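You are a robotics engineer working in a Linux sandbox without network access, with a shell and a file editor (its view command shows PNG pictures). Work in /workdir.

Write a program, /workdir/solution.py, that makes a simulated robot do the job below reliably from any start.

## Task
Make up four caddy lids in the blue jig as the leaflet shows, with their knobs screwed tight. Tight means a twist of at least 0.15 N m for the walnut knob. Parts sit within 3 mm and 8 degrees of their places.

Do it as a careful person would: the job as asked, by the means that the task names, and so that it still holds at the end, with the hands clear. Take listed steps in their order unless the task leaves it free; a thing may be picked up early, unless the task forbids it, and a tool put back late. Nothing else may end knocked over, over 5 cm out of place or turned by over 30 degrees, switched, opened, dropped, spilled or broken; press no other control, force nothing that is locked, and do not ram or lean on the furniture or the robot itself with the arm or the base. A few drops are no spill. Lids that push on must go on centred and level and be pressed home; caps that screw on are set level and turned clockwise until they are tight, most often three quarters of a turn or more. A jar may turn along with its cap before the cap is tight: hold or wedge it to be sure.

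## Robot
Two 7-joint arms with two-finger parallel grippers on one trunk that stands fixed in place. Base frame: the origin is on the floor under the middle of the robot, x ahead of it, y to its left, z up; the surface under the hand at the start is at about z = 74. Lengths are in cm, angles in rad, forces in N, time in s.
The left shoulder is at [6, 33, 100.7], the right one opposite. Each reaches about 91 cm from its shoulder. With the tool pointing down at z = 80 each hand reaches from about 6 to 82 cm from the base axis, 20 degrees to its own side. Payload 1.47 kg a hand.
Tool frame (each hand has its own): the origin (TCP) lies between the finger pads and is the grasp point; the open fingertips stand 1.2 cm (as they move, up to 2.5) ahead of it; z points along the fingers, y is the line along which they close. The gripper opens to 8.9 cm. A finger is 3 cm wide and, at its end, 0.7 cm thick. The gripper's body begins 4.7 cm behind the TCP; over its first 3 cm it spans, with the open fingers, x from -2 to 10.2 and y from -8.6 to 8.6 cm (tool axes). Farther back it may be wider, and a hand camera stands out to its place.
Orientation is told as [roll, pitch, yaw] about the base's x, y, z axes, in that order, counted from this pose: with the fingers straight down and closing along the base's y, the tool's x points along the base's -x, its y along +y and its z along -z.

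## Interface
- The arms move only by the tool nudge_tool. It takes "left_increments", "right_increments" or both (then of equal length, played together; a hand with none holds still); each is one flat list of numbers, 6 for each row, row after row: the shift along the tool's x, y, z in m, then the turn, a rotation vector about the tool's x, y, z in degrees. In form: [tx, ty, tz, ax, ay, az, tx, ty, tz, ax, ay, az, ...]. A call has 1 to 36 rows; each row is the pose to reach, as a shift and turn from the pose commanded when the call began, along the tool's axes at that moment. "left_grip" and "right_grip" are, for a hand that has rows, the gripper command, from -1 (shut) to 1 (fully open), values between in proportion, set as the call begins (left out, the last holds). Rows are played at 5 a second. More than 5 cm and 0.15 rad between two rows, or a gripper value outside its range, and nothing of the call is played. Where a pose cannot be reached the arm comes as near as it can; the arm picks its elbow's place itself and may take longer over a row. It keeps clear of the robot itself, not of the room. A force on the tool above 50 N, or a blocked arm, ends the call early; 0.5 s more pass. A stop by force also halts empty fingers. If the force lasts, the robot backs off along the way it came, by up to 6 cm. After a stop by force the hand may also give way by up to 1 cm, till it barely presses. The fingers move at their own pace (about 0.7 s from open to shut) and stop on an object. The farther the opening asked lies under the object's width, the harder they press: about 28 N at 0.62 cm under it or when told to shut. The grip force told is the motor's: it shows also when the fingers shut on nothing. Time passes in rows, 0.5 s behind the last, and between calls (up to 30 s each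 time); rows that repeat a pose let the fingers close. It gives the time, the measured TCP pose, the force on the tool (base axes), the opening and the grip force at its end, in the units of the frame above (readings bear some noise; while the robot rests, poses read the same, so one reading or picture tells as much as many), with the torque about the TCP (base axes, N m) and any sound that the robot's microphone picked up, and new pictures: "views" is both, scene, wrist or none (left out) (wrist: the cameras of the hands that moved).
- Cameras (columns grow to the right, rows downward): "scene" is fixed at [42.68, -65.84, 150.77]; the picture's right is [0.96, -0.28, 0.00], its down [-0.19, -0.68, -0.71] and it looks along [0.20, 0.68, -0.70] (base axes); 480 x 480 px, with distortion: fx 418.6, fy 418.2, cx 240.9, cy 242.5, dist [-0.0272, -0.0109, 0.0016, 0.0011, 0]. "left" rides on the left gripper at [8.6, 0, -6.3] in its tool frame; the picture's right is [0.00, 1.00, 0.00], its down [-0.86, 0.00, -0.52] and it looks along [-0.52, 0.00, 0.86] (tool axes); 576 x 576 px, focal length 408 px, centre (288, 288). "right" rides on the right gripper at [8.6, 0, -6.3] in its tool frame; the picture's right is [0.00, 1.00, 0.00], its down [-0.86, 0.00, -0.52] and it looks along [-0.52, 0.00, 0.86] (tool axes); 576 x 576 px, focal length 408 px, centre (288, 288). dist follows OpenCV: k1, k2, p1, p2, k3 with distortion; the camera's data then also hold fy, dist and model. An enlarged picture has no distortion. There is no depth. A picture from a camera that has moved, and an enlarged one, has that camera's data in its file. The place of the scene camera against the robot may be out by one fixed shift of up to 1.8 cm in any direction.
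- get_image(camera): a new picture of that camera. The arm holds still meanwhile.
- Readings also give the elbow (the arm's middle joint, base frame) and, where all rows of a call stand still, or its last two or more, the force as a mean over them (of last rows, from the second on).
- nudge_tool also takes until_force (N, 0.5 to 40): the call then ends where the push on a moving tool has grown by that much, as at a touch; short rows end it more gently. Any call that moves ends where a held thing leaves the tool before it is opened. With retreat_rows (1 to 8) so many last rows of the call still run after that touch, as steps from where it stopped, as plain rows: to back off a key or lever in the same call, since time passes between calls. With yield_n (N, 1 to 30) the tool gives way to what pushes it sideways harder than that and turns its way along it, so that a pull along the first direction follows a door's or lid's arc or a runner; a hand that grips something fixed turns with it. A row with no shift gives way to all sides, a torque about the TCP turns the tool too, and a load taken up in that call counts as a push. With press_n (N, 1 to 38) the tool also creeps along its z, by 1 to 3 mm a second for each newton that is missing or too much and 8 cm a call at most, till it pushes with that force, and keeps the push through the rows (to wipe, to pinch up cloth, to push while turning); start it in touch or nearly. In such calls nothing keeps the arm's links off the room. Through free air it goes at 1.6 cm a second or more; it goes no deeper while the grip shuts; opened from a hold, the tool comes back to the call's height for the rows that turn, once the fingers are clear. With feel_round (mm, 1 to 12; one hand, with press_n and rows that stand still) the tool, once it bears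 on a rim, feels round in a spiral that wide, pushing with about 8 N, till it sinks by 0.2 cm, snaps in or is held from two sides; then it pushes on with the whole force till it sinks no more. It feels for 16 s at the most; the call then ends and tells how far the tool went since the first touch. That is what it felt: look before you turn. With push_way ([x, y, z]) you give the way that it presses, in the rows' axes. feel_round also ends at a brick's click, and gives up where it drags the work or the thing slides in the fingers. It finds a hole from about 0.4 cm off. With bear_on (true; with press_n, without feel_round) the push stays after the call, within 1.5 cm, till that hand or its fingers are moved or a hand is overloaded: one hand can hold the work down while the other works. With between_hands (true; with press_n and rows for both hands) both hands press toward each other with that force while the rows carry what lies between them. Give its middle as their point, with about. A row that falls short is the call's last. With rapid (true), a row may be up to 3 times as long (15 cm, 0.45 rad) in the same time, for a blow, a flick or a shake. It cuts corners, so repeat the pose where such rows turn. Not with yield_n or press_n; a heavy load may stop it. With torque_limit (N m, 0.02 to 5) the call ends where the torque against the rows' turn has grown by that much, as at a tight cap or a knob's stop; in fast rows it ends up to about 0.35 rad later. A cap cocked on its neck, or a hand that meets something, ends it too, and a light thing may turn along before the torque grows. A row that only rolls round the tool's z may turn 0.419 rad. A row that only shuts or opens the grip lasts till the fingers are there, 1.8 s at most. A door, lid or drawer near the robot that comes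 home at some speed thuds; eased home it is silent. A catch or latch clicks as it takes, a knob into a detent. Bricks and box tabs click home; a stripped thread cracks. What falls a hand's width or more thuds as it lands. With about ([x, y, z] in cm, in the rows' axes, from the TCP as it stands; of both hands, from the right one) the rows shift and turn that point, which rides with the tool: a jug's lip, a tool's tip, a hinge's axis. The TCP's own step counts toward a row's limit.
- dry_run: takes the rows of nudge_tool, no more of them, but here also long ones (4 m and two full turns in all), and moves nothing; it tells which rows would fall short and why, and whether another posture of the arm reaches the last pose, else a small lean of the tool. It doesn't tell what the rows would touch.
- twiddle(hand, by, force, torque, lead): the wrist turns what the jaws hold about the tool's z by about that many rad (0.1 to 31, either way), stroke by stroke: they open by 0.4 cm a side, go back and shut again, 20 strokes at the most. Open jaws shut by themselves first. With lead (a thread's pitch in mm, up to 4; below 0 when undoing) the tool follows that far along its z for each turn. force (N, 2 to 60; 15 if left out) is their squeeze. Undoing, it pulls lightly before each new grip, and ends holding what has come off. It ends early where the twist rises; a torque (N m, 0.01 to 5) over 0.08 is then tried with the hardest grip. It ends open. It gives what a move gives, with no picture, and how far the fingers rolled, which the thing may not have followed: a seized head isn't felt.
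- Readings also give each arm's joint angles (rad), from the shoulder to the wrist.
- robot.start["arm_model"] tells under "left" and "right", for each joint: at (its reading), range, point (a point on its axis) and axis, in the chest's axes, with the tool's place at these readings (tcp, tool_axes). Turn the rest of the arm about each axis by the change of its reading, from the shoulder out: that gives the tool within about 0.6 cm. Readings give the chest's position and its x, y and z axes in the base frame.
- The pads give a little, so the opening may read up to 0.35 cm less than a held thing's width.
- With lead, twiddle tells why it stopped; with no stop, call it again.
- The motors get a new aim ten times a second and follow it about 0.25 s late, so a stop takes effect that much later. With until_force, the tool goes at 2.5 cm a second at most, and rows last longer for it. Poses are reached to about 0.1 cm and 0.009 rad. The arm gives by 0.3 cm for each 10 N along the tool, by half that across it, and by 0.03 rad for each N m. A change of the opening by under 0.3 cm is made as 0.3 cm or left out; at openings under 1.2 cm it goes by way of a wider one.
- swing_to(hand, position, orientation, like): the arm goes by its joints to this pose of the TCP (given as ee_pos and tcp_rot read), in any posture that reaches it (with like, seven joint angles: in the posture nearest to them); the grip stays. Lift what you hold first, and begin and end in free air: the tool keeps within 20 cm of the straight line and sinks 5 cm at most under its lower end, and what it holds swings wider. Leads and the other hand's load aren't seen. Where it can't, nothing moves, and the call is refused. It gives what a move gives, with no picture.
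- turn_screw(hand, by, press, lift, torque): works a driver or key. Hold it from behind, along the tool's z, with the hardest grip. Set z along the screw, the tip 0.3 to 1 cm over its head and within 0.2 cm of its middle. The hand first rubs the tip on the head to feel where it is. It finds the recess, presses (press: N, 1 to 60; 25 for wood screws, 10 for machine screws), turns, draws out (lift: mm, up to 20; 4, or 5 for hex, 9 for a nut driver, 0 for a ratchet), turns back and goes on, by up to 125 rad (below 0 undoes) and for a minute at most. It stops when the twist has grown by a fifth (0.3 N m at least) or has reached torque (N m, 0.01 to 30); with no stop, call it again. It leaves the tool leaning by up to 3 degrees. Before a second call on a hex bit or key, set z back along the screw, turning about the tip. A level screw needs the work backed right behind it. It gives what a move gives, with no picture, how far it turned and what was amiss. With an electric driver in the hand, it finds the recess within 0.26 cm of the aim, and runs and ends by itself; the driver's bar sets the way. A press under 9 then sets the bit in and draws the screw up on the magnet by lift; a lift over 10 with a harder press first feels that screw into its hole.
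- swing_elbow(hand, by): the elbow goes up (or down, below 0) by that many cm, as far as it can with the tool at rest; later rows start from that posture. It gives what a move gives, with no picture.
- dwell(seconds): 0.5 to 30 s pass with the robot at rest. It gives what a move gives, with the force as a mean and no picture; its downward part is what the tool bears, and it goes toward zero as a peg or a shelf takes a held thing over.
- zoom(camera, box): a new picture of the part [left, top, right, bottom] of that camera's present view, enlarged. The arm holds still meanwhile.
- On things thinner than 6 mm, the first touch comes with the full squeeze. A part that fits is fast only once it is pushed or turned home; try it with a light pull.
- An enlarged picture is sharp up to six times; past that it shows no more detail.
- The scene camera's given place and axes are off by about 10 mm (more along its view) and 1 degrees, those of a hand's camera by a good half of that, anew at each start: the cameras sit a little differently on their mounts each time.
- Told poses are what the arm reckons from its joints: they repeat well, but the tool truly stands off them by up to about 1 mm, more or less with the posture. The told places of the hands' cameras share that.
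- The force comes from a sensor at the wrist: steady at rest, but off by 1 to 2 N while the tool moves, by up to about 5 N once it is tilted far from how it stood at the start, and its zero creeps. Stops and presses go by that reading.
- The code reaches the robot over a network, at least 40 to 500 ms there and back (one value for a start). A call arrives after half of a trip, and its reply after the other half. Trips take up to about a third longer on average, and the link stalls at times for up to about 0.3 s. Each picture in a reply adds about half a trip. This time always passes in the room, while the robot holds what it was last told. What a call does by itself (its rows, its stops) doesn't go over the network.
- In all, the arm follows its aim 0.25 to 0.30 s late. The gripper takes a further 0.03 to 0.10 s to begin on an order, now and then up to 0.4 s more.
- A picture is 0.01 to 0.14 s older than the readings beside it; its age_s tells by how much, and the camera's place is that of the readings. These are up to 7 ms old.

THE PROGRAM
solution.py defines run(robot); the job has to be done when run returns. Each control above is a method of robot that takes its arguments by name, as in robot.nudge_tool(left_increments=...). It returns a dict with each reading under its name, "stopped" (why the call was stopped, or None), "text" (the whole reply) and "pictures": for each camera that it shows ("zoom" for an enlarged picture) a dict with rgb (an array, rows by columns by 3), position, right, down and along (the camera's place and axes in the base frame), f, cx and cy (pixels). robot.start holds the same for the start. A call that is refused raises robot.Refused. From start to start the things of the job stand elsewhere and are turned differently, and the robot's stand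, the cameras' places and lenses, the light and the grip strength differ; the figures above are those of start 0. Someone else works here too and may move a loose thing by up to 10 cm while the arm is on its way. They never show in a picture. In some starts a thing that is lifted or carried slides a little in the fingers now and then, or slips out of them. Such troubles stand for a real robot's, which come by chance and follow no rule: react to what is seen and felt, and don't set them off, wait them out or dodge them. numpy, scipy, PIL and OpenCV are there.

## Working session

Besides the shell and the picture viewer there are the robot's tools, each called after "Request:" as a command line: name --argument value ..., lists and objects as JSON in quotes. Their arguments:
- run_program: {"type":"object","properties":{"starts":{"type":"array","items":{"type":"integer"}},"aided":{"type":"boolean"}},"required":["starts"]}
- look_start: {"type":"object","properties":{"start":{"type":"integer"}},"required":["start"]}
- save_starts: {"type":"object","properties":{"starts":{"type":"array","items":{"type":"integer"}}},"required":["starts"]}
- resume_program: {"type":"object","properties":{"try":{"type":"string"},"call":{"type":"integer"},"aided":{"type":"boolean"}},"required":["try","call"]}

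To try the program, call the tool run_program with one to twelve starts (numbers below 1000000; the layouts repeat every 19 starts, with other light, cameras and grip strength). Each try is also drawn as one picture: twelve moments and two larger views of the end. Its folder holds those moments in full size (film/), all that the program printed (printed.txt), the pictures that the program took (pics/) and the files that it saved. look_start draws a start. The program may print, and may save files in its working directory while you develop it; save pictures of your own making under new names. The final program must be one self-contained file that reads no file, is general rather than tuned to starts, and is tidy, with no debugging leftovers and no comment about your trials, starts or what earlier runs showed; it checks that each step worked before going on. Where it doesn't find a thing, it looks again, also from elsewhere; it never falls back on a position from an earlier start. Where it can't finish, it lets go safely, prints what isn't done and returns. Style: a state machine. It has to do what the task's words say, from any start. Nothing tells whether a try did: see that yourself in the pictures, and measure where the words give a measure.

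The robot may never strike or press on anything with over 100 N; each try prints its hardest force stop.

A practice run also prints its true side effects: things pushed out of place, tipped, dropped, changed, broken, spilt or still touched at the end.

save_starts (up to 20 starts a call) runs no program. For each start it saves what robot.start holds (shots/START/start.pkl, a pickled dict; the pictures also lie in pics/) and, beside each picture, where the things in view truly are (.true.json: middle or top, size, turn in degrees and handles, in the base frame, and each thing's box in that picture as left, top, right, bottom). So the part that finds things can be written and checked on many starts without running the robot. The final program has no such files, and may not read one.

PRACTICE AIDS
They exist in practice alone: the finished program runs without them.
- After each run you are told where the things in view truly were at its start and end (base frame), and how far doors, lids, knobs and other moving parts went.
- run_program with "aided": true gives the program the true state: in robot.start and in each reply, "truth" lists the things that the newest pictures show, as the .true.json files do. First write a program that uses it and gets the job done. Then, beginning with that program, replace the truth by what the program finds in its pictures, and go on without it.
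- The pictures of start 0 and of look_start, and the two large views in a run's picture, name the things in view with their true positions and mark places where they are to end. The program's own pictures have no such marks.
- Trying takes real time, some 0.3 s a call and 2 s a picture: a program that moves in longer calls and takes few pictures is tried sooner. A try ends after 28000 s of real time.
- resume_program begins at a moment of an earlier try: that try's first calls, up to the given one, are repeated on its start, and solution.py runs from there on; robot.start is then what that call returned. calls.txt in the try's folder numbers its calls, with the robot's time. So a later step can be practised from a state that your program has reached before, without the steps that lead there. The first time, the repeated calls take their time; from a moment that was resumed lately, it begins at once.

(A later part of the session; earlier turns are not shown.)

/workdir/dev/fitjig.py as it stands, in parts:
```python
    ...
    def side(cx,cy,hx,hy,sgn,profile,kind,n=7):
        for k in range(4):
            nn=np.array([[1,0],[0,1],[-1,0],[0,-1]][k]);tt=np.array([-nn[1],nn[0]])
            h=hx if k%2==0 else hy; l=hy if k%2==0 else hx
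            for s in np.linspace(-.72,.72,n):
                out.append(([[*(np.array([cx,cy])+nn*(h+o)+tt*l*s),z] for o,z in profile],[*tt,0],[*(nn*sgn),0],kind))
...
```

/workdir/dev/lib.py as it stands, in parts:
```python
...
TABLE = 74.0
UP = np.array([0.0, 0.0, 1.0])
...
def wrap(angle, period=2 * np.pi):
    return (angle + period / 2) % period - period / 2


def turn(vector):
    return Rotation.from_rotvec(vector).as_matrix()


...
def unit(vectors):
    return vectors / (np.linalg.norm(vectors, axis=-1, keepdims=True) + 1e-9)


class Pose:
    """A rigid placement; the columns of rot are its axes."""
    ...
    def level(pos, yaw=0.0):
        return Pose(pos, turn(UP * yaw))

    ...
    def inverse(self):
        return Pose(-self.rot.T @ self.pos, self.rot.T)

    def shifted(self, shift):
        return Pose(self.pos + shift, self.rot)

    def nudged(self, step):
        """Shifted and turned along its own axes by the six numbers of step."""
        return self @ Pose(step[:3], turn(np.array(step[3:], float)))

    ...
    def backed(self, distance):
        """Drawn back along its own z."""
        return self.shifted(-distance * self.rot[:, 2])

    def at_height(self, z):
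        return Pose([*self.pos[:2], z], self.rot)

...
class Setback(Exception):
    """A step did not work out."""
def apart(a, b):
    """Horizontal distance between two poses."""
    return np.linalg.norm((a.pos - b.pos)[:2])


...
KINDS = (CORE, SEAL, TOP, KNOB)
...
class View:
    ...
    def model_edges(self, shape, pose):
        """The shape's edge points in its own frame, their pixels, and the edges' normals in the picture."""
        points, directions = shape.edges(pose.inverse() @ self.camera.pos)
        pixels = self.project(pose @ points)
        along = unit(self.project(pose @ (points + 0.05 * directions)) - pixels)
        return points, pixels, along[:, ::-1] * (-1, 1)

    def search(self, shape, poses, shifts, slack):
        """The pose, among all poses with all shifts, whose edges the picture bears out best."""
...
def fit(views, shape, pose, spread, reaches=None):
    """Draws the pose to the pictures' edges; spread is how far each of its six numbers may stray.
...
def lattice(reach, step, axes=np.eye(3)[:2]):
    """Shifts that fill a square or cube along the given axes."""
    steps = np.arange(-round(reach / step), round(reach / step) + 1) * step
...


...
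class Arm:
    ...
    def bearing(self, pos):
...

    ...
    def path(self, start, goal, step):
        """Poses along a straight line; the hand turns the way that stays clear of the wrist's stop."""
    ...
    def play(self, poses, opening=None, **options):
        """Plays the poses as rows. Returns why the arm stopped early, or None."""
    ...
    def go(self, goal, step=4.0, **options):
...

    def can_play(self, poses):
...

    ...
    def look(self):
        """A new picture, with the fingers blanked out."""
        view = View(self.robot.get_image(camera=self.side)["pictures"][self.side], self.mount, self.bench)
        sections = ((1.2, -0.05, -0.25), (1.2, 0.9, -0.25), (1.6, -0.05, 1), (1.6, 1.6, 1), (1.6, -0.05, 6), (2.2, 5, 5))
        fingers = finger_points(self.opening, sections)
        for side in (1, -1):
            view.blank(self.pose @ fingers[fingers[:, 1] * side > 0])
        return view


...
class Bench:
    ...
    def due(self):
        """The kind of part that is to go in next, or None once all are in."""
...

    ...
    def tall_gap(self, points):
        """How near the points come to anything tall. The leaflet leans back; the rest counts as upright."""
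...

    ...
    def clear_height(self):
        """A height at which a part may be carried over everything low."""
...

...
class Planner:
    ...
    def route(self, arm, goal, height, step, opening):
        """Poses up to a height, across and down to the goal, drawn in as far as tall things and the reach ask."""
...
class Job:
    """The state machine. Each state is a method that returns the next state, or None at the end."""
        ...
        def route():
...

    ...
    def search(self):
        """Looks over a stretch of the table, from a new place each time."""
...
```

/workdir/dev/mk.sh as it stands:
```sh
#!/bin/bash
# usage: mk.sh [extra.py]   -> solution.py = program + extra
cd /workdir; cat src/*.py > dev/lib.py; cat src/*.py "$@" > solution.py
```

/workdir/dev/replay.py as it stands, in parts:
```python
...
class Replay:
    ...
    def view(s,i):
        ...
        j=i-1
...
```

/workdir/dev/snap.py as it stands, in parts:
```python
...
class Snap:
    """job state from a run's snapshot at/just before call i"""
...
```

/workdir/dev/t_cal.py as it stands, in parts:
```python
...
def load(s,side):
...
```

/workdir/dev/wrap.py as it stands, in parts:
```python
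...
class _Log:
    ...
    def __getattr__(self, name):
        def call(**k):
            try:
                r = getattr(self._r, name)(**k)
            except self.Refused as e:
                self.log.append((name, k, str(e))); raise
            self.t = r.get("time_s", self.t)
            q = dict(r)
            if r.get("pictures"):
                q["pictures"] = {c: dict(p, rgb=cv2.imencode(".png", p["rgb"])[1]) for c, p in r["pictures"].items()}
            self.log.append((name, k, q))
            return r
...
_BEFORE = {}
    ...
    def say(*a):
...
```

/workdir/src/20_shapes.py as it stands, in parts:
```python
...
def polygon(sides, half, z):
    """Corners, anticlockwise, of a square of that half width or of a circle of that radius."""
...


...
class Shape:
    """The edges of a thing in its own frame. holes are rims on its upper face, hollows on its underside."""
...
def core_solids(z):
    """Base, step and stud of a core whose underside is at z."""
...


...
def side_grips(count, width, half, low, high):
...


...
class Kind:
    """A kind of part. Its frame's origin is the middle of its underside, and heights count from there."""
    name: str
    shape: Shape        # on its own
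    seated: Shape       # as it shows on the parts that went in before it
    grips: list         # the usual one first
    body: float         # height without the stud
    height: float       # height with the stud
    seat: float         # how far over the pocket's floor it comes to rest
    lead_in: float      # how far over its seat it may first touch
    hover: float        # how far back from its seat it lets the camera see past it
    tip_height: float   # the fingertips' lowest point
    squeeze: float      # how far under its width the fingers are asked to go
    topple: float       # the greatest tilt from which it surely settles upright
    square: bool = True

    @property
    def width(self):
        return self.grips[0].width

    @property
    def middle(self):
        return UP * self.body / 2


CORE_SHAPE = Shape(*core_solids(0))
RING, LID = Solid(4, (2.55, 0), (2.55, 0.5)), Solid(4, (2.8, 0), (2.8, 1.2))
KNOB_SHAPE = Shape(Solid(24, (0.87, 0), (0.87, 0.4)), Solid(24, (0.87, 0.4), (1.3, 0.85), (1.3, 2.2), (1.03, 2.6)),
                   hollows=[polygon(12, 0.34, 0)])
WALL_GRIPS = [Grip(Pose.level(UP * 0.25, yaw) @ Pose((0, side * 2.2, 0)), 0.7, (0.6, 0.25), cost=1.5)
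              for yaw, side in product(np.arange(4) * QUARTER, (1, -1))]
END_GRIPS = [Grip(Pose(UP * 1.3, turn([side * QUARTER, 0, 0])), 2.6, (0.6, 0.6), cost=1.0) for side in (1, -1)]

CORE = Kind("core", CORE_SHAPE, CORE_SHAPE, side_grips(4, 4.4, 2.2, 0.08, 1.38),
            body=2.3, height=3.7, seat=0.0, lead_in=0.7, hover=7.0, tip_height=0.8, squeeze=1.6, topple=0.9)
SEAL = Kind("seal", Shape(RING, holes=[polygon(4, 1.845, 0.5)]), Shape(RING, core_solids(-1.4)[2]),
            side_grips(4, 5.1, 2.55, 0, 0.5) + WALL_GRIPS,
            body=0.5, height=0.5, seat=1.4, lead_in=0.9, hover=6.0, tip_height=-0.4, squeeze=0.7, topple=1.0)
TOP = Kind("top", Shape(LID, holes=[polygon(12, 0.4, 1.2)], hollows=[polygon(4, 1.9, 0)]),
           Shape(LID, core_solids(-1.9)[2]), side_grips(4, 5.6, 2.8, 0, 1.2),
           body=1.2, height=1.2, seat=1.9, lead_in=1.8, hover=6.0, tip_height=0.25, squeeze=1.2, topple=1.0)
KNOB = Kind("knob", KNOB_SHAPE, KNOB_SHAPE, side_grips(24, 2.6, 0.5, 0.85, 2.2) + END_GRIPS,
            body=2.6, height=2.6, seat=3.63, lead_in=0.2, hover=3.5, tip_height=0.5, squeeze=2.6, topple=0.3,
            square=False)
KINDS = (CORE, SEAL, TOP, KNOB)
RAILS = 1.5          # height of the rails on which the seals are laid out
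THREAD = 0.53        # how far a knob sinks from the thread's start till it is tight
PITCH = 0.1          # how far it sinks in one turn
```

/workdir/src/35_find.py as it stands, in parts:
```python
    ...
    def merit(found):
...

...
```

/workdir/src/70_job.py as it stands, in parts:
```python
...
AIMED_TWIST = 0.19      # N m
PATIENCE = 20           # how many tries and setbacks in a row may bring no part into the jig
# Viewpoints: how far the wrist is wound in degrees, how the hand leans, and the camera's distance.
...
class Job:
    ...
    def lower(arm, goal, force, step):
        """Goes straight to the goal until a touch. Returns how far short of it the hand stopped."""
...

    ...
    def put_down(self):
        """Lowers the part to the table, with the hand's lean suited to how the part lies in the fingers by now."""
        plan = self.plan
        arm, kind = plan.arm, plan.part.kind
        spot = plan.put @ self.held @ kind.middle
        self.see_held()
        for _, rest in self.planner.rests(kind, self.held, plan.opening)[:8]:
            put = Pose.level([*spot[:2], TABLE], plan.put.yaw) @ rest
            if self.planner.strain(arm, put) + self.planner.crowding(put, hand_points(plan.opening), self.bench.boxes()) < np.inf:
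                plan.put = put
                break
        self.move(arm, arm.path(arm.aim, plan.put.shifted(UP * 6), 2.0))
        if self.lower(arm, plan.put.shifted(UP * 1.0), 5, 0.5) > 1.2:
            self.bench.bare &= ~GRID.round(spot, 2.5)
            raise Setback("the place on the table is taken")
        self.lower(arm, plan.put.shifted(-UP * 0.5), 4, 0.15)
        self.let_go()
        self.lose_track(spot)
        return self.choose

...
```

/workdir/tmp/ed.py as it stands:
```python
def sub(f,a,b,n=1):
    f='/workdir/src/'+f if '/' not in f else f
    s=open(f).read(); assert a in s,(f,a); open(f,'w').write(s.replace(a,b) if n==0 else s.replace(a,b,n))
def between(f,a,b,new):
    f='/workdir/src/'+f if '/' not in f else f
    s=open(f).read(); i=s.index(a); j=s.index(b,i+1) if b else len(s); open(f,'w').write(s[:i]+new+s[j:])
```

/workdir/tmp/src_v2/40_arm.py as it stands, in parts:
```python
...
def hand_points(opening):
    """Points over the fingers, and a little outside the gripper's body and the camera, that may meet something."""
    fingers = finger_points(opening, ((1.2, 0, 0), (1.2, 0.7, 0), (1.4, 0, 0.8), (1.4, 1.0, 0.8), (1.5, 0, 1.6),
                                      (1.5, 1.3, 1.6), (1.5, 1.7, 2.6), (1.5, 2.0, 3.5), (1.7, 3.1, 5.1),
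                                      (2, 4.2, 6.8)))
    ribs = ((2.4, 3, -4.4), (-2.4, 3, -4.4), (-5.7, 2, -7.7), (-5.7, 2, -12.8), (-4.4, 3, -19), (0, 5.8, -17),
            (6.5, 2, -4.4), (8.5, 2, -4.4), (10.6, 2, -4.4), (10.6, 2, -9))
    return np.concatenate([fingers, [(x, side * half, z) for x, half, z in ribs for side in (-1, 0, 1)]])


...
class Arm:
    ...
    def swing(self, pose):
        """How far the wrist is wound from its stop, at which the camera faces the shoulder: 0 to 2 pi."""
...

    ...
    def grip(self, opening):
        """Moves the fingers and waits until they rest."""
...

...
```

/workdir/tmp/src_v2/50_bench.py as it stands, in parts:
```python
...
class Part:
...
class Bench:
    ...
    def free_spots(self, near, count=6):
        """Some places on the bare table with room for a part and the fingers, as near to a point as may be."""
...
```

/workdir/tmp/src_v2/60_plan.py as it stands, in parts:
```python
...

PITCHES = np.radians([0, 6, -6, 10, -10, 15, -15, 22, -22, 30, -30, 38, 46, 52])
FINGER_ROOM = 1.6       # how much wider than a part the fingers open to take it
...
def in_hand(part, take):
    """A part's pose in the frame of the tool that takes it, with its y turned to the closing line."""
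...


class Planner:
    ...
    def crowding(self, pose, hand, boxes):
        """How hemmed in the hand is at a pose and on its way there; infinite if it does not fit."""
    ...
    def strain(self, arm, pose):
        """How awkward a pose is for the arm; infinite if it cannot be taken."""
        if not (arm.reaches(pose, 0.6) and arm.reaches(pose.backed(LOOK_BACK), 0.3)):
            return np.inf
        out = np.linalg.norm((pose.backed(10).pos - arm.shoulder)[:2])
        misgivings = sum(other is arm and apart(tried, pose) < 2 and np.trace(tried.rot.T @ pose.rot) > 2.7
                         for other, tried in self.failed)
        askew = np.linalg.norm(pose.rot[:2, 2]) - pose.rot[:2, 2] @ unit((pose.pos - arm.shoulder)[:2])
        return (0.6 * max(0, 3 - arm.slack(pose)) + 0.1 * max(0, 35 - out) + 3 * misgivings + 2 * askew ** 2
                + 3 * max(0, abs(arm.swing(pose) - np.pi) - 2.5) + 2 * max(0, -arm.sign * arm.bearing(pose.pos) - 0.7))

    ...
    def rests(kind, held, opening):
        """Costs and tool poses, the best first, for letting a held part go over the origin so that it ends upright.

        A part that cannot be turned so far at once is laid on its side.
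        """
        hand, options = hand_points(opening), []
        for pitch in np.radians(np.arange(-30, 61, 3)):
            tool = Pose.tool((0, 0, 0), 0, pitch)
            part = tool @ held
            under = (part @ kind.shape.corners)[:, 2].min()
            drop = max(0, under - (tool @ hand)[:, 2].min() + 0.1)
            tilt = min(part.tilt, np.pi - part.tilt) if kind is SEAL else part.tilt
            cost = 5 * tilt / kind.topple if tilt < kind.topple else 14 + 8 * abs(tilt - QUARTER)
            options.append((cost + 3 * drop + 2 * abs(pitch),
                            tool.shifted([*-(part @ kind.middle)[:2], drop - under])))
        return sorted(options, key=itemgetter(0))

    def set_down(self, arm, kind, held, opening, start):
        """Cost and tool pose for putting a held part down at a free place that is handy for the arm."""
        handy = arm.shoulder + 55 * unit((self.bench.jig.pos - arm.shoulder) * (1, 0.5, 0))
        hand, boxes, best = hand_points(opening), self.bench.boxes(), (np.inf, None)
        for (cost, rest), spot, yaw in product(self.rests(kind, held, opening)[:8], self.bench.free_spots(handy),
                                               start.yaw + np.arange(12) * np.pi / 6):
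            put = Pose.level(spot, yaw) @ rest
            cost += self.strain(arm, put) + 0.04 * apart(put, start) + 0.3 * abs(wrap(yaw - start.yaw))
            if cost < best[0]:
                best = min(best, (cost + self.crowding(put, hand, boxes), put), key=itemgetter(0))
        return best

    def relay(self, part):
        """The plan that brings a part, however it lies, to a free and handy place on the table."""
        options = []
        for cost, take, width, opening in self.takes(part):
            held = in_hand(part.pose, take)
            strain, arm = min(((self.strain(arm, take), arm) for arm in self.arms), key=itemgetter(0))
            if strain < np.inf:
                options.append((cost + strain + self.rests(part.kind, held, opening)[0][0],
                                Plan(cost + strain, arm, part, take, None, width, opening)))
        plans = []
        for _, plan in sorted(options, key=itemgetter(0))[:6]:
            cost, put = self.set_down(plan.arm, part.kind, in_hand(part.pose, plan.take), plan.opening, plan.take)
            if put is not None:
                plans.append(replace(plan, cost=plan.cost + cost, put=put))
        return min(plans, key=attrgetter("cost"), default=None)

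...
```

View /workdir/tmp/a.png

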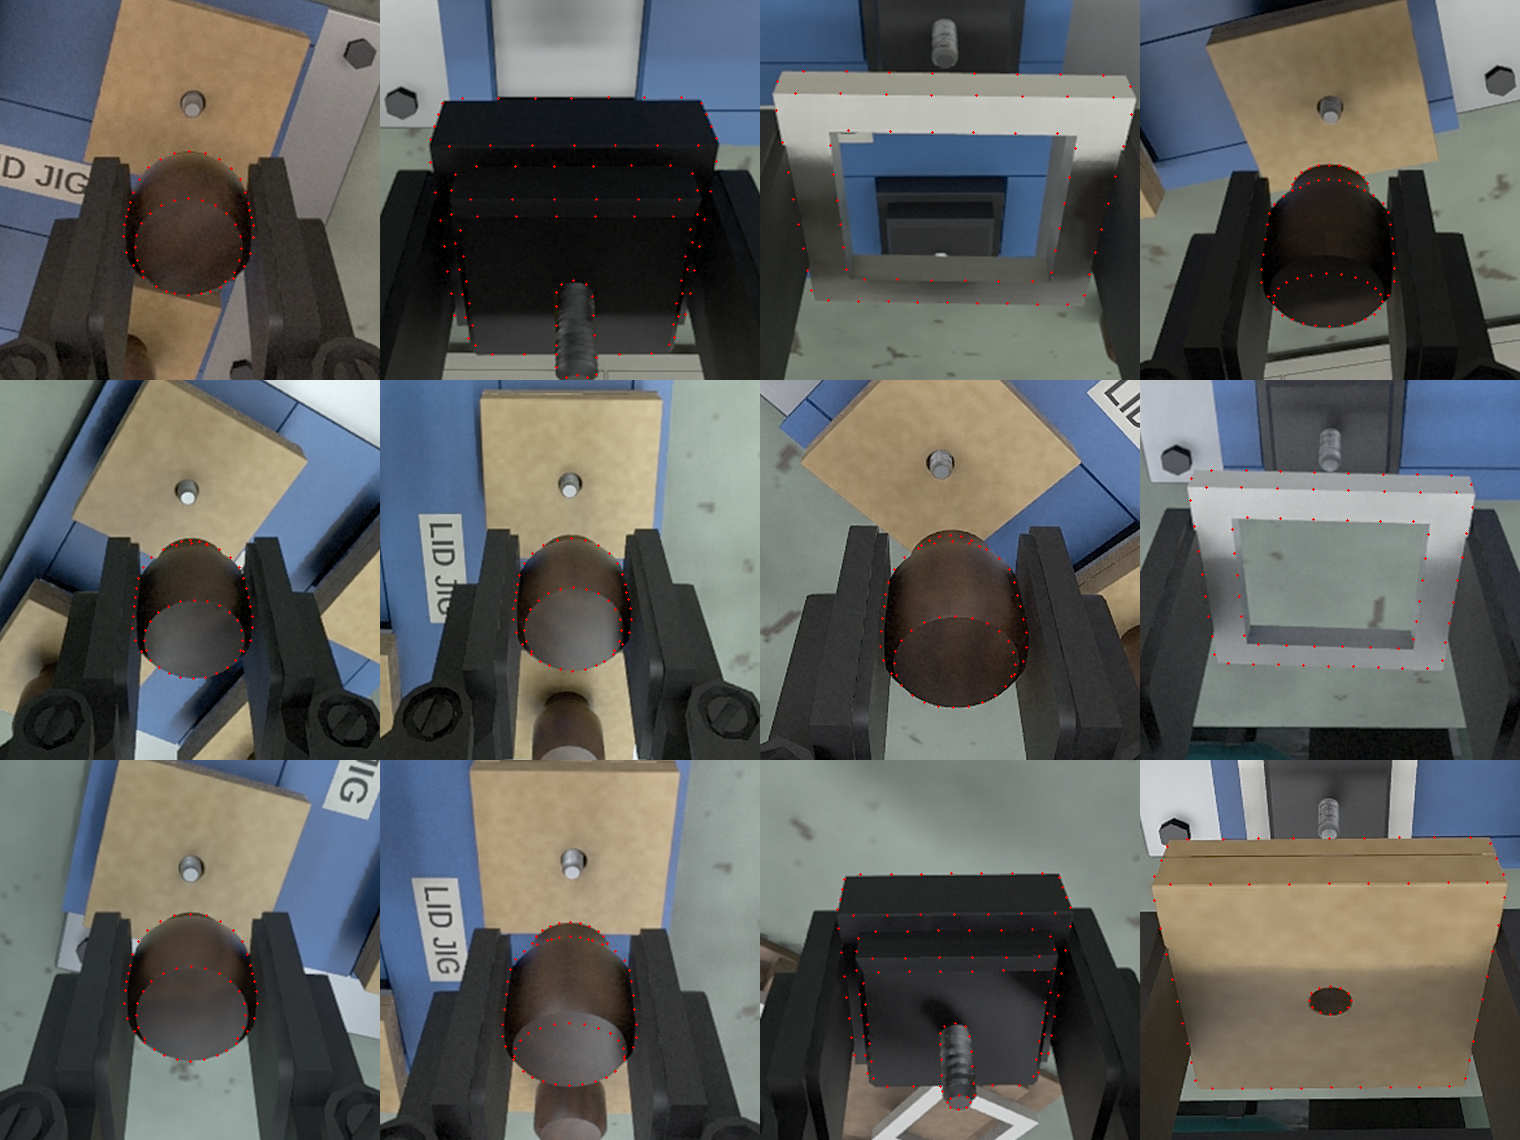

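```bash
cd /workdir && PYTHONPATH=tmp:$PYTHONPATH python - <<'EOF'
from ed import *
f='35_find.py'
between(f,'''    shifts = lattice(1.0, 0.08, expected.rot.T[[0, 2]])''','''def find_seated''','''    def merit(found):
        pose, support = found
        slide = expected.inverse() @ pose
        shown, usual = (len(view.model_edges(kind.shape, each)[0]) for each in (pose, expected))
        return support * min(1, shown / usual) - 0.12 * np.linalg.norm(slide.pos) - 0.5 * slide.tilt

    shifts, spin = lattice(1.0, 0.08, expected.rot.T[[0, 2]]), 0.02 if kind.square else 1e-4
    fits = [fit([view], kind.shape, expected, (0.2, 0.15, 0.04, 0.01, 0.01, spin))]
    for pitch in np.radians(np.arange(-20, 21, 4)):
        start = view.search(kind.shape, [expected.nudged([0, 0, 0, 0, pitch, 0])], shifts, 0.08)
        fits.append(fit([view], kind.shape, start, (0.3, 0.15, 0.3, 0.01, 0.1, spin)))
    slid = max(fits[1:], key=merit)
    return slid if merit(slid) > merit(fits[0]) + 0.06 else fits[0]


''')
EOF
dev/mk.sh; OMP_NUM_THREADS=1 python dev/t_held2.py '011_*' '012_*' 2>&1 | cut -c1-170 | head -40
```

```text
011_start0 438 knob old [-0.06 -0.1  -0.06] -3.12 0.78 new [-0.05 -0.09 -0.09] -2.9 0.82
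011_start5 77 core old [-0.04 -0.02 -0.05] 0.11 0.63 new [-0.05 -0.02 -0.05] 0.0 0.62
011_start5 159 seal old [ 0.55 -0.03 -0.52] 2.8 0.59 new [0.22 0.11 0.02] 0.2 0.91
012_start2 370 knob old [-0.2  -0.06  0.2 ] -0.45 0.76 new [ 0.11 -0.04 -0.02] -2.9 0.86
012_start2 433 knob old [-0.02  0.03  0.23] -0.81 0.78 new [0.26 0.04 0.02] -3.5 0.94
012_start3 146 seal old [-0.04  0.08  0.14] 1.25 0.76 new [ 0.12  0.16 -0.01] 0.2 0.93
012_start3 399 knob old [-0.04  0.03  0.01] -2.63 0.89 new [-0.02  0.03  0.  ] -2.9 0.94
012_start6 120 core old [ 0.07 -0.13 -0.07] -0.29 0.89 new [ 0.1  -0.05  0.56] -0.2 0.89
012_start7 112 core old [ 0.1   0.06 -0.02] -0.49 0.78 new [0.16 0.08 0.61] -0.2 0.8
012_start7 219 seal old [ 0.07 -0.   -0.68] -3.39 0.98 new [ 0.06  0.   -0.67] -3.3 0.98
012_start9 122 seal old [0.   0.   0.16] 0.41 0.70 new [0.14 0.04 0.03] -0.3 0.65
012_start9 169 seal old [ 0.03 -0.02 -0.01] -0.24 0.68 new [ 0.   -0.02  0.01] -0.1 0.68
012_start9 301 knob old [-0.11  0.01 -0.06] -0.35 0.64 new [-0.14  0.02 -0.04] -0.3 0.63
012_start9 434 knob old [-0.02 -0.07  0.04] -0.17 0.64 new [-0.   -0.07  0.02] -0.1 0.61
{'core': array([0.62, 0.76, 0.86]), 'seal': array([0.65, 0.83, 0.92]), 'top': array([0.72, 0.93, 0.98]), 'knob': array([0.61, 0.72, 0.82])}
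```

```bash
cd /workdir && PYTHONPATH=tmp:$PYTHONPATH python - <<'EOF'
from ed import *
f='20_shapes.py'
sub(f,'''    topple: float       # the greatest tilt from which it surely settles upright
''','''    settling: dict      # by tilt in degrees, the cost of letting it go so: low where it ends upright
''')
sub(f,'''        return UP * self.body / 2
''','''        return UP * self.body / 2

    def cost_of_tilt(self, tilt):
        return np.interp(np.degrees(tilt), list(self.settling), list(self.settling.values()))
''')
between(f,'CORE = Kind(','KINDS = ','''CORE = Kind("core", CORE_SHAPE, CORE_SHAPE, side_grips(4, 4.4, 2.2, 0.08, 1.38),
            body=2.3, height=3.7, seat=0.0, lead_in=0.7, hover=7.0, tip_height=0.8, squeeze=1.6,
            settling={0: 0, 50: 4, 70: 13, 98: 13, 110: 25})
SEAL = Kind("seal", Shape(RING, holes=[polygon(4, 1.845, 0.5)]), Shape(RING, core_solids(-1.4)[2]),
            side_grips(4, 5.1, 2.55, 0, 0.5) + WALL_GRIPS,
            body=0.5, height=0.5, seat=1.4, lead_in=0.9, hover=6.0, tip_height=-0.4, squeeze=0.7,
            settling={0: 0, 65: 5, 90: 13, 115: 5, 180: 0})
TOP = Kind("top", Shape(LID, holes=[polygon(12, 0.4, 1.2)], hollows=[polygon(4, 1.9, 0)]),
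           Shape(LID, core_solids(-1.9)[2]), side_grips(4, 5.6, 2.8, 0, 1.2),
           body=1.2, height=1.2, seat=1.9, lead_in=1.8, hover=6.0, tip_height=0.25, squeeze=1.2,
           settling={0: 0, 70: 6, 80: 12, 95: 13, 103: 30})
KNOB = Kind("knob", KNOB_SHAPE, KNOB_SHAPE, side_grips(24, 2.6, 0.5, 0.85, 2.2) + END_GRIPS,
            body=2.6, height=2.6, seat=3.63, lead_in=0.2, hover=3.5, tip_height=0.5, squeeze=2.6,
            settling={0: 0, 18: 4, 35: 24, 90: 16, 125: 22, 140: 34}, square=False)
''')
sub(f,'polygon(12, 0.34, 0)','polygon(12, 0.37, 0)')
f='40_arm.py'
sub(f,'''(10.6, 2, -4.4), (10.6, 2, -9))''','''(10.6, 2, -4.4), (10.6, 2, -9), (4, 4, -30), (-4, 4, -30))''')
f='60_plan.py'
sub(f,'38, 46, 52])','38, 46, 52, 58])')
sub(f,'3 * misgivings +','3 * misgivings ** 2 +')
between(f,'''        """Costs and tool poses, the best first, for letting''','''    def relay(self''','''        """Costs and tool poses, the best first, for letting a held part go over the origin so that it ends upright.

        A part that cannot be turned so far at once is laid on its side.
        """
        hand, options = hand_points(opening), []
        for pitch in np.radians(np.arange(-48, 61, 3)):
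            tool = Pose.tool((0, 0, 0), 0, pitch)
            part = tool @ held
            under = (part @ kind.shape.corners)[:, 2].min()
            drop = max(0, under - (tool @ hand)[:, 2].min() + 0.1)
            options.append((kind.cost_of_tilt(part.tilt) + (3 if kind.square else 8) * drop + 2 * abs(pitch),
                            tool.shifted([*-(part @ kind.middle)[:2], drop - under])))
        return sorted(options, key=itemgetter(0))

    def set_down(self, arm, kind, held, opening, start):
        """Cost and tool pose for putting a held part down at a free place that is handy for the arm.

        A part that is left on its side has its upper end toward the shoulder, for the next grip.
        """
        handy = arm.shoulder + 55 * unit((self.bench.jig.pos - arm.shoulder) * (1, 0.5, 0))
        hand, boxes, best = hand_points(opening), self.bench.boxes(), (np.inf, None)
        for (cost, rest), spot, yaw in product(self.rests(kind, held, opening), self.bench.free_spots(handy),
                                               start.yaw + np.arange(12) * np.pi / 6):
            if cost > best[0]:
                break
            put = Pose.level(spot, yaw) @ rest
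            cost += self.strain(arm, put) + 0.04 * apart(put, start) + 0.3 * abs(wrap(yaw - start.yaw))
            if kind.cost_of_tilt((put @ held).tilt) > 10:
                axis = (put @ held).rot[:2, 2]
                cost += 3 * (np.linalg.norm(axis) - axis @ unit((arm.shoulder - spot)[:2]))
            if cost < best[0]:
                best = min(best, (cost + self.crowding(put, hand, boxes), put), key=itemgetter(0))
        return best

''')
sub('50_bench.py','count=6','count=10')
f='70_job.py'
sub(f,'PATIENCE = 20','PATIENCE = 30')
sub(f,'''        for _, rest in self.planner.rests(kind, self.held, plan.opening)[:8]:''','''        hand = hand_points(plan.opening)
        for _, rest in self.planner.rests(kind, self.held, plan.opening):''')
sub(f,'''self.planner.crowding(put, hand_points(plan.opening), self.bench.boxes()) < np.inf:
                plan.put''','''self.planner.crowding(put, hand, self.bench.boxes()) < np.inf:
                plan.put''')
sub(f,'''        self.lower(arm, plan.put.shifted(-UP * 0.5), 4, 0.15)
''','''        self.lower(arm, plan.put.shifted(-UP * min(0.5, (plan.put @ hand)[:, 2].min() - TABLE - 0.1)), 4, 0.15)
''')
EOF
dev/mk.sh; cat > dev/t_relay.py <<'EOF'
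from snap import *
def show(s,part):
    t=time.time();p=s.job.planner.relay(part)
    if p is None: print('  None');return
    h=in_hand(part.pose,p.take);pit=lambda q:np.degrees(np.arctan2(q.rot[2,0],-q.rot[2,2]))
    print(f'  {part.kind.name} tilt {np.degrees(part.pose.tilt):.0f} {p.arm.side} cost {p.cost:.1f} take pitch {pit(p.take):.0f} swing {np.degrees(p.arm.swing(p.take)):.0f} w {p.width} put pitch {pit(p.put):.0f} swing {np.degrees(p.arm.swing(p.put)):.0f} at {p.put.pos} tilt {np.degrees((p.put@h).tilt):.0f} drop {(p.put@h@part.kind.shape.corners)[:,2].min()-74:.2f} {time.time()-t:.1f}s')
def lying(kind,xy,tilt,head):
    p=Pose((0,0,0),turn(UP*head)@turn([0,np.radians(tilt),0]));m=p@kind.middle
    return Part(kind,p.shifted([xy[0]-m[0],xy[1]-m[1],74-(p@kind.shape.corners)[:,2].min()]),astray=True)
s=Snap('012_start23',348,'choose');s.bench.loose=[p for p in s.bench.loose if p.pose.pos[1]>0 or p.pose.pos[1]<-20]
for kind,tilts in ((TOP,(180,90)),(CORE,(131,90)),(KNOB,(180,90))):
    for tilt in tilts:
        for head in (0.3,1.9,3.5,5):
            part=lying(kind,(60,-18),tilt,head);s.bench.loose.append(part);show(s,part);s.bench.loose.remove(part)
EOF
OMP_NUM_THREADS=1 python dev/t_relay.py 2>&1 | cut -c1-170 | head -40
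```

```text
  top tilt 180 right cost 18.4 take pitch 58 swing 178 w 5.6 put pitch -48 swing 50 at [ 60.62 -25.75  79.04] tilt 74 drop -0.00 1.9s
  top tilt 180 right cost 18.4 take pitch 58 swing 176 w 5.6 put pitch -48 swing 49 at [ 60.57 -25.8   79.04] tilt 74 drop -0.00 1.9s
  top tilt 180 right cost 18.3 take pitch 58 swing 175 w 5.6 put pitch -48 swing 47 at [ 60.52 -25.86  79.04] tilt 74 drop 0.00 2.0s
  top tilt 180 right cost 18.4 take pitch 58 swing 179 w 5.6 put pitch -48 swing 51 at [ 60.64 -25.73  79.04] tilt 74 drop 0.00 2.1s
  top tilt 90 right cost 5.0 take pitch -0 swing 178 w 5.6 put pitch 60 swing 178 at [ 50.76 -20.46  76.43] tilt 30 drop 0.00 0.7s
  top tilt 90 right cost 5.4 take pitch -6 swing 87 w 5.6 put pitch 57 swing 141 at [ 67.24 -22.64  76.36] tilt 27 drop 0.00 1.1s
  top tilt 90 right cost 5.8 take pitch 58 swing 175 w 5.6 put pitch -9 swing 168 at [ 55.35 -25.54  76.65] tilt 23 drop -0.00 1.1s
  top tilt 90 right cost 5.3 take pitch -6 swing 269 w 5.6 put pitch 57 swing 202 at [ 54.37 -25.4   76.36] tilt 27 drop 0.00 1.0s
  core tilt 131 right cost 8.7 take pitch -22 swing 178 w 4.4 put pitch 60 swing 168 at [ 59.3  -27.8   76.69] tilt 49 drop 0.00 0.5s
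  core tilt 131 right cost 8.1 take pitch -30 swing 87 w 4.4 put pitch 60 swing 154 at [ 50.74 -13.99  76.53] tilt 41 drop 0.00 0.7s
  core tilt 131 right cost 8.4 take pitch 58 swing 175 w 4.4 put pitch -33 swing 46 at [ 56.29 -26.81  76.92] tilt 40 drop 0.00 0.7s
  core tilt 131 right cost 8.2 take pitch -22 swing 269 w 4.4 put pitch 60 swing 203 at [ 52.08 -25.28  76.69] tilt 49 drop 0.00 0.7s
  core tilt 90 right cost 5.2 take pitch -0 swing 178 w 4.4 put pitch 54 swing 178 at [ 50.44 -20.56  76.52] tilt 36 drop 0.00 0.9s
  core tilt 90 right cost 5.5 take pitch -0 swing 86 w 4.4 put pitch 54 swing 141 at [ 67.   -22.92  76.52] tilt 36 drop -0.00 1.3s
  core tilt 90 right cost 5.7 take pitch 58 swing 175 w 4.4 put pitch -9 swing 168 at [ 55.53 -25.48  76.64] tilt 23 drop 0.00 1.1s
  core tilt 90 right cost 5.5 take pitch -0 swing 269 w 4.4 put pitch 54 swing 203 at [ 54.02 -25.32  76.52] tilt 36 drop -0.00 1.2s
  knob tilt 180 right cost 27.8 take pitch -22 swing 298 w 2.6 put pitch 48 swing 292 at [ 62.69 -24.31  76.83] tilt 110 drop 0.00 7.9s
  knob tilt 180 right cost 27.8 take pitch -22 swing 296 w 2.6 put pitch 48 swing 290 at [ 62.66 -24.3   76.83] tilt 110 drop 0.00 8.1s
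  knob tilt 180 right cost 27.8 take pitch -22 swing 56 w 2.6 put pitch 48 swing 61 at [ 54.42 -13.84  76.83] tilt 110 drop 0.00 8.0s
  knob tilt 180 right cost 27.8 take pitch -22 swing 298 w 2.6 put pitch 48 swing 292 at [ 62.71 -24.31  76.83] tilt 110 drop 0.00 8.2s
  knob tilt 90 right cost 8.8 take pitch -22 swing 178 w 2.6 put pitch 60 swing 171 at [ 55.57 -26.04  76.52] tilt 8 drop 0.00 3.6s
  knob tilt 90 right cost 7.1 take pitch -30 swing 88 w 2.6 put pitch 57 swing 154 at [ 50.55 -14.2   76.61] tilt 3 drop 0.00 3.9s
  knob tilt 90 right cost 7.7 take pitch 52 swing 175 w 2.6 put pitch -36 swing 48 at [ 61.4  -24.78  77.35] tilt 2 drop -0.00 3.7s
  knob tilt 90 right cost 7.1 take pitch -30 swing 268 w 2.6 put pitch 57 swing 235 at [ 66.64 -20.9   76.61] tilt 3 drop -0.00 4.0s
```

```bash
cd /workdir && cat > dev/inject.py <<'EOF'


def _setup(job, robot, quota=2, nasty=0.6):
    rng = np.random.default_rng(int(robot.start["pictures"]["scene"]["rgb"].sum()) + 1)
    done = {k.name: 0 for k in KINDS}
    def drop(job):
        plan = job.plan
        arm, kind = plan.arm, plan.part.kind
        if plan.pocket is None or done[kind.name] >= quota or rng.random() < 0.3:
            return
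        done[kind.name] += 1
        hover = plan.put.backed(kind.hover)
        height = job.bench.clear_height() - (job.held @ kind.shape.corners @ arm.aim.rot[2]).min()
        arm.go(arm.aim.at_height(max(height, arm.aim.pos[2])), 1.2)
        poses = job.planner.route(arm, hover, height, 3.0, arm.opening)
        if not arm.can_play(poses):
            return
        k = max(1, int(len(poses) * rng.uniform(0.1, 1.0)))
        mode = "plain"
        if rng.random() < nasty:
            arm.play(poses[:k])
            goal = Pose.tool(arm.aim.pos + UP * 1.5, arm.bearing(arm.aim.pos) + np.pi, rng.uniform(0.7, 1.15))
            ps = arm.path(arm.aim, goal, 3)
            if arm.can_play(ps) and min(job.bench.tall_gap(p @ hand_points(8)) for p in ps) > 2:
                arm.play(ps); mode = "nasty"
            arm.play([arm.aim] * 2, arm.opening + 1.5)
        else:
            if k > 2: arm.play(poses[:k - 2])
            arm.play(poses[max(0, k - 2):k + 1], arm.opening + 1.5)
        job.say("   INJECT", mode, kind.name, arm.pose.pos)
        raise Setback("injected drop")
    _BEFORE["carry"] = drop
    old = Job.report
    def report():
        import io, contextlib
        old(job)
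    def say_truth(job):
        r = next((r for n, k, r in robot.log[::-1] if n == "get_image"), None)
        if r and r.get("truth") and job.bench and job.bench.due and job.inspected and robot.log[-1][0] == "get_image" and getattr(job, "_n", 0) != len(robot.log):
            job._n = len(robot.log)
            for t in r["truth"]:
                if job.bench.due.name in t["name"].split()[-1] and np.linalg.norm(np.array(t["centre"][:2]) - job.inspected[-1][:2]) < 8:
                    job.say("           truth", t["centre"], "tilt", t.get("tilt"))
    _BEFORE["choose"] = say_truth
EOF
cat > dev/quiet.py <<'EOF'


_print = print
def print(*a, **k):
    s = " ".join(map(str, a))
    if s.startswith(("All four", "Not done", "sim ", "Traceback")) or "Error" in s:
        _print(s[:900])
EOF
dev/mk.sh dev/wrap.py dev/inject.py dev/quiet.py; python - <<'EOF'
import json,glob
f=glob.glob('/workdir/shots/*/pics/*scene.true.json')[0];d=json.load(open(f));print(str(d)[:500])
EOF
```

```text
{'time_s': 0.0, 'things': [{'name': 'lid core', 'centre': [47.9, 3.0, 75.8], 'size': [4.4, 4.4, 3.7], 'yaw': -135.0, 'tilt': 0, 'foot_top_z': [74.0, 77.7], 'box': [185, 252, 209, 272]}, {'name': 'lid seal', 'centre': [64.0, 33.2, 75.7], 'size': [5.1, 5.1, 0.5], 'yaw': -92.0, 'tilt': 0, 'foot_top_z': [75.5, 76.0], 'box': [190, 186, 212, 198]}, {'name': 'bamboo top', 'centre': [82.0, -30.2, 74.6], 'size': [5.6, 5.6, 1.2], 'yaw': -172.0, 'tilt': 0, 'foot_top_z': [74.0, 75.2], 'box': [386, 280, 424,
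```

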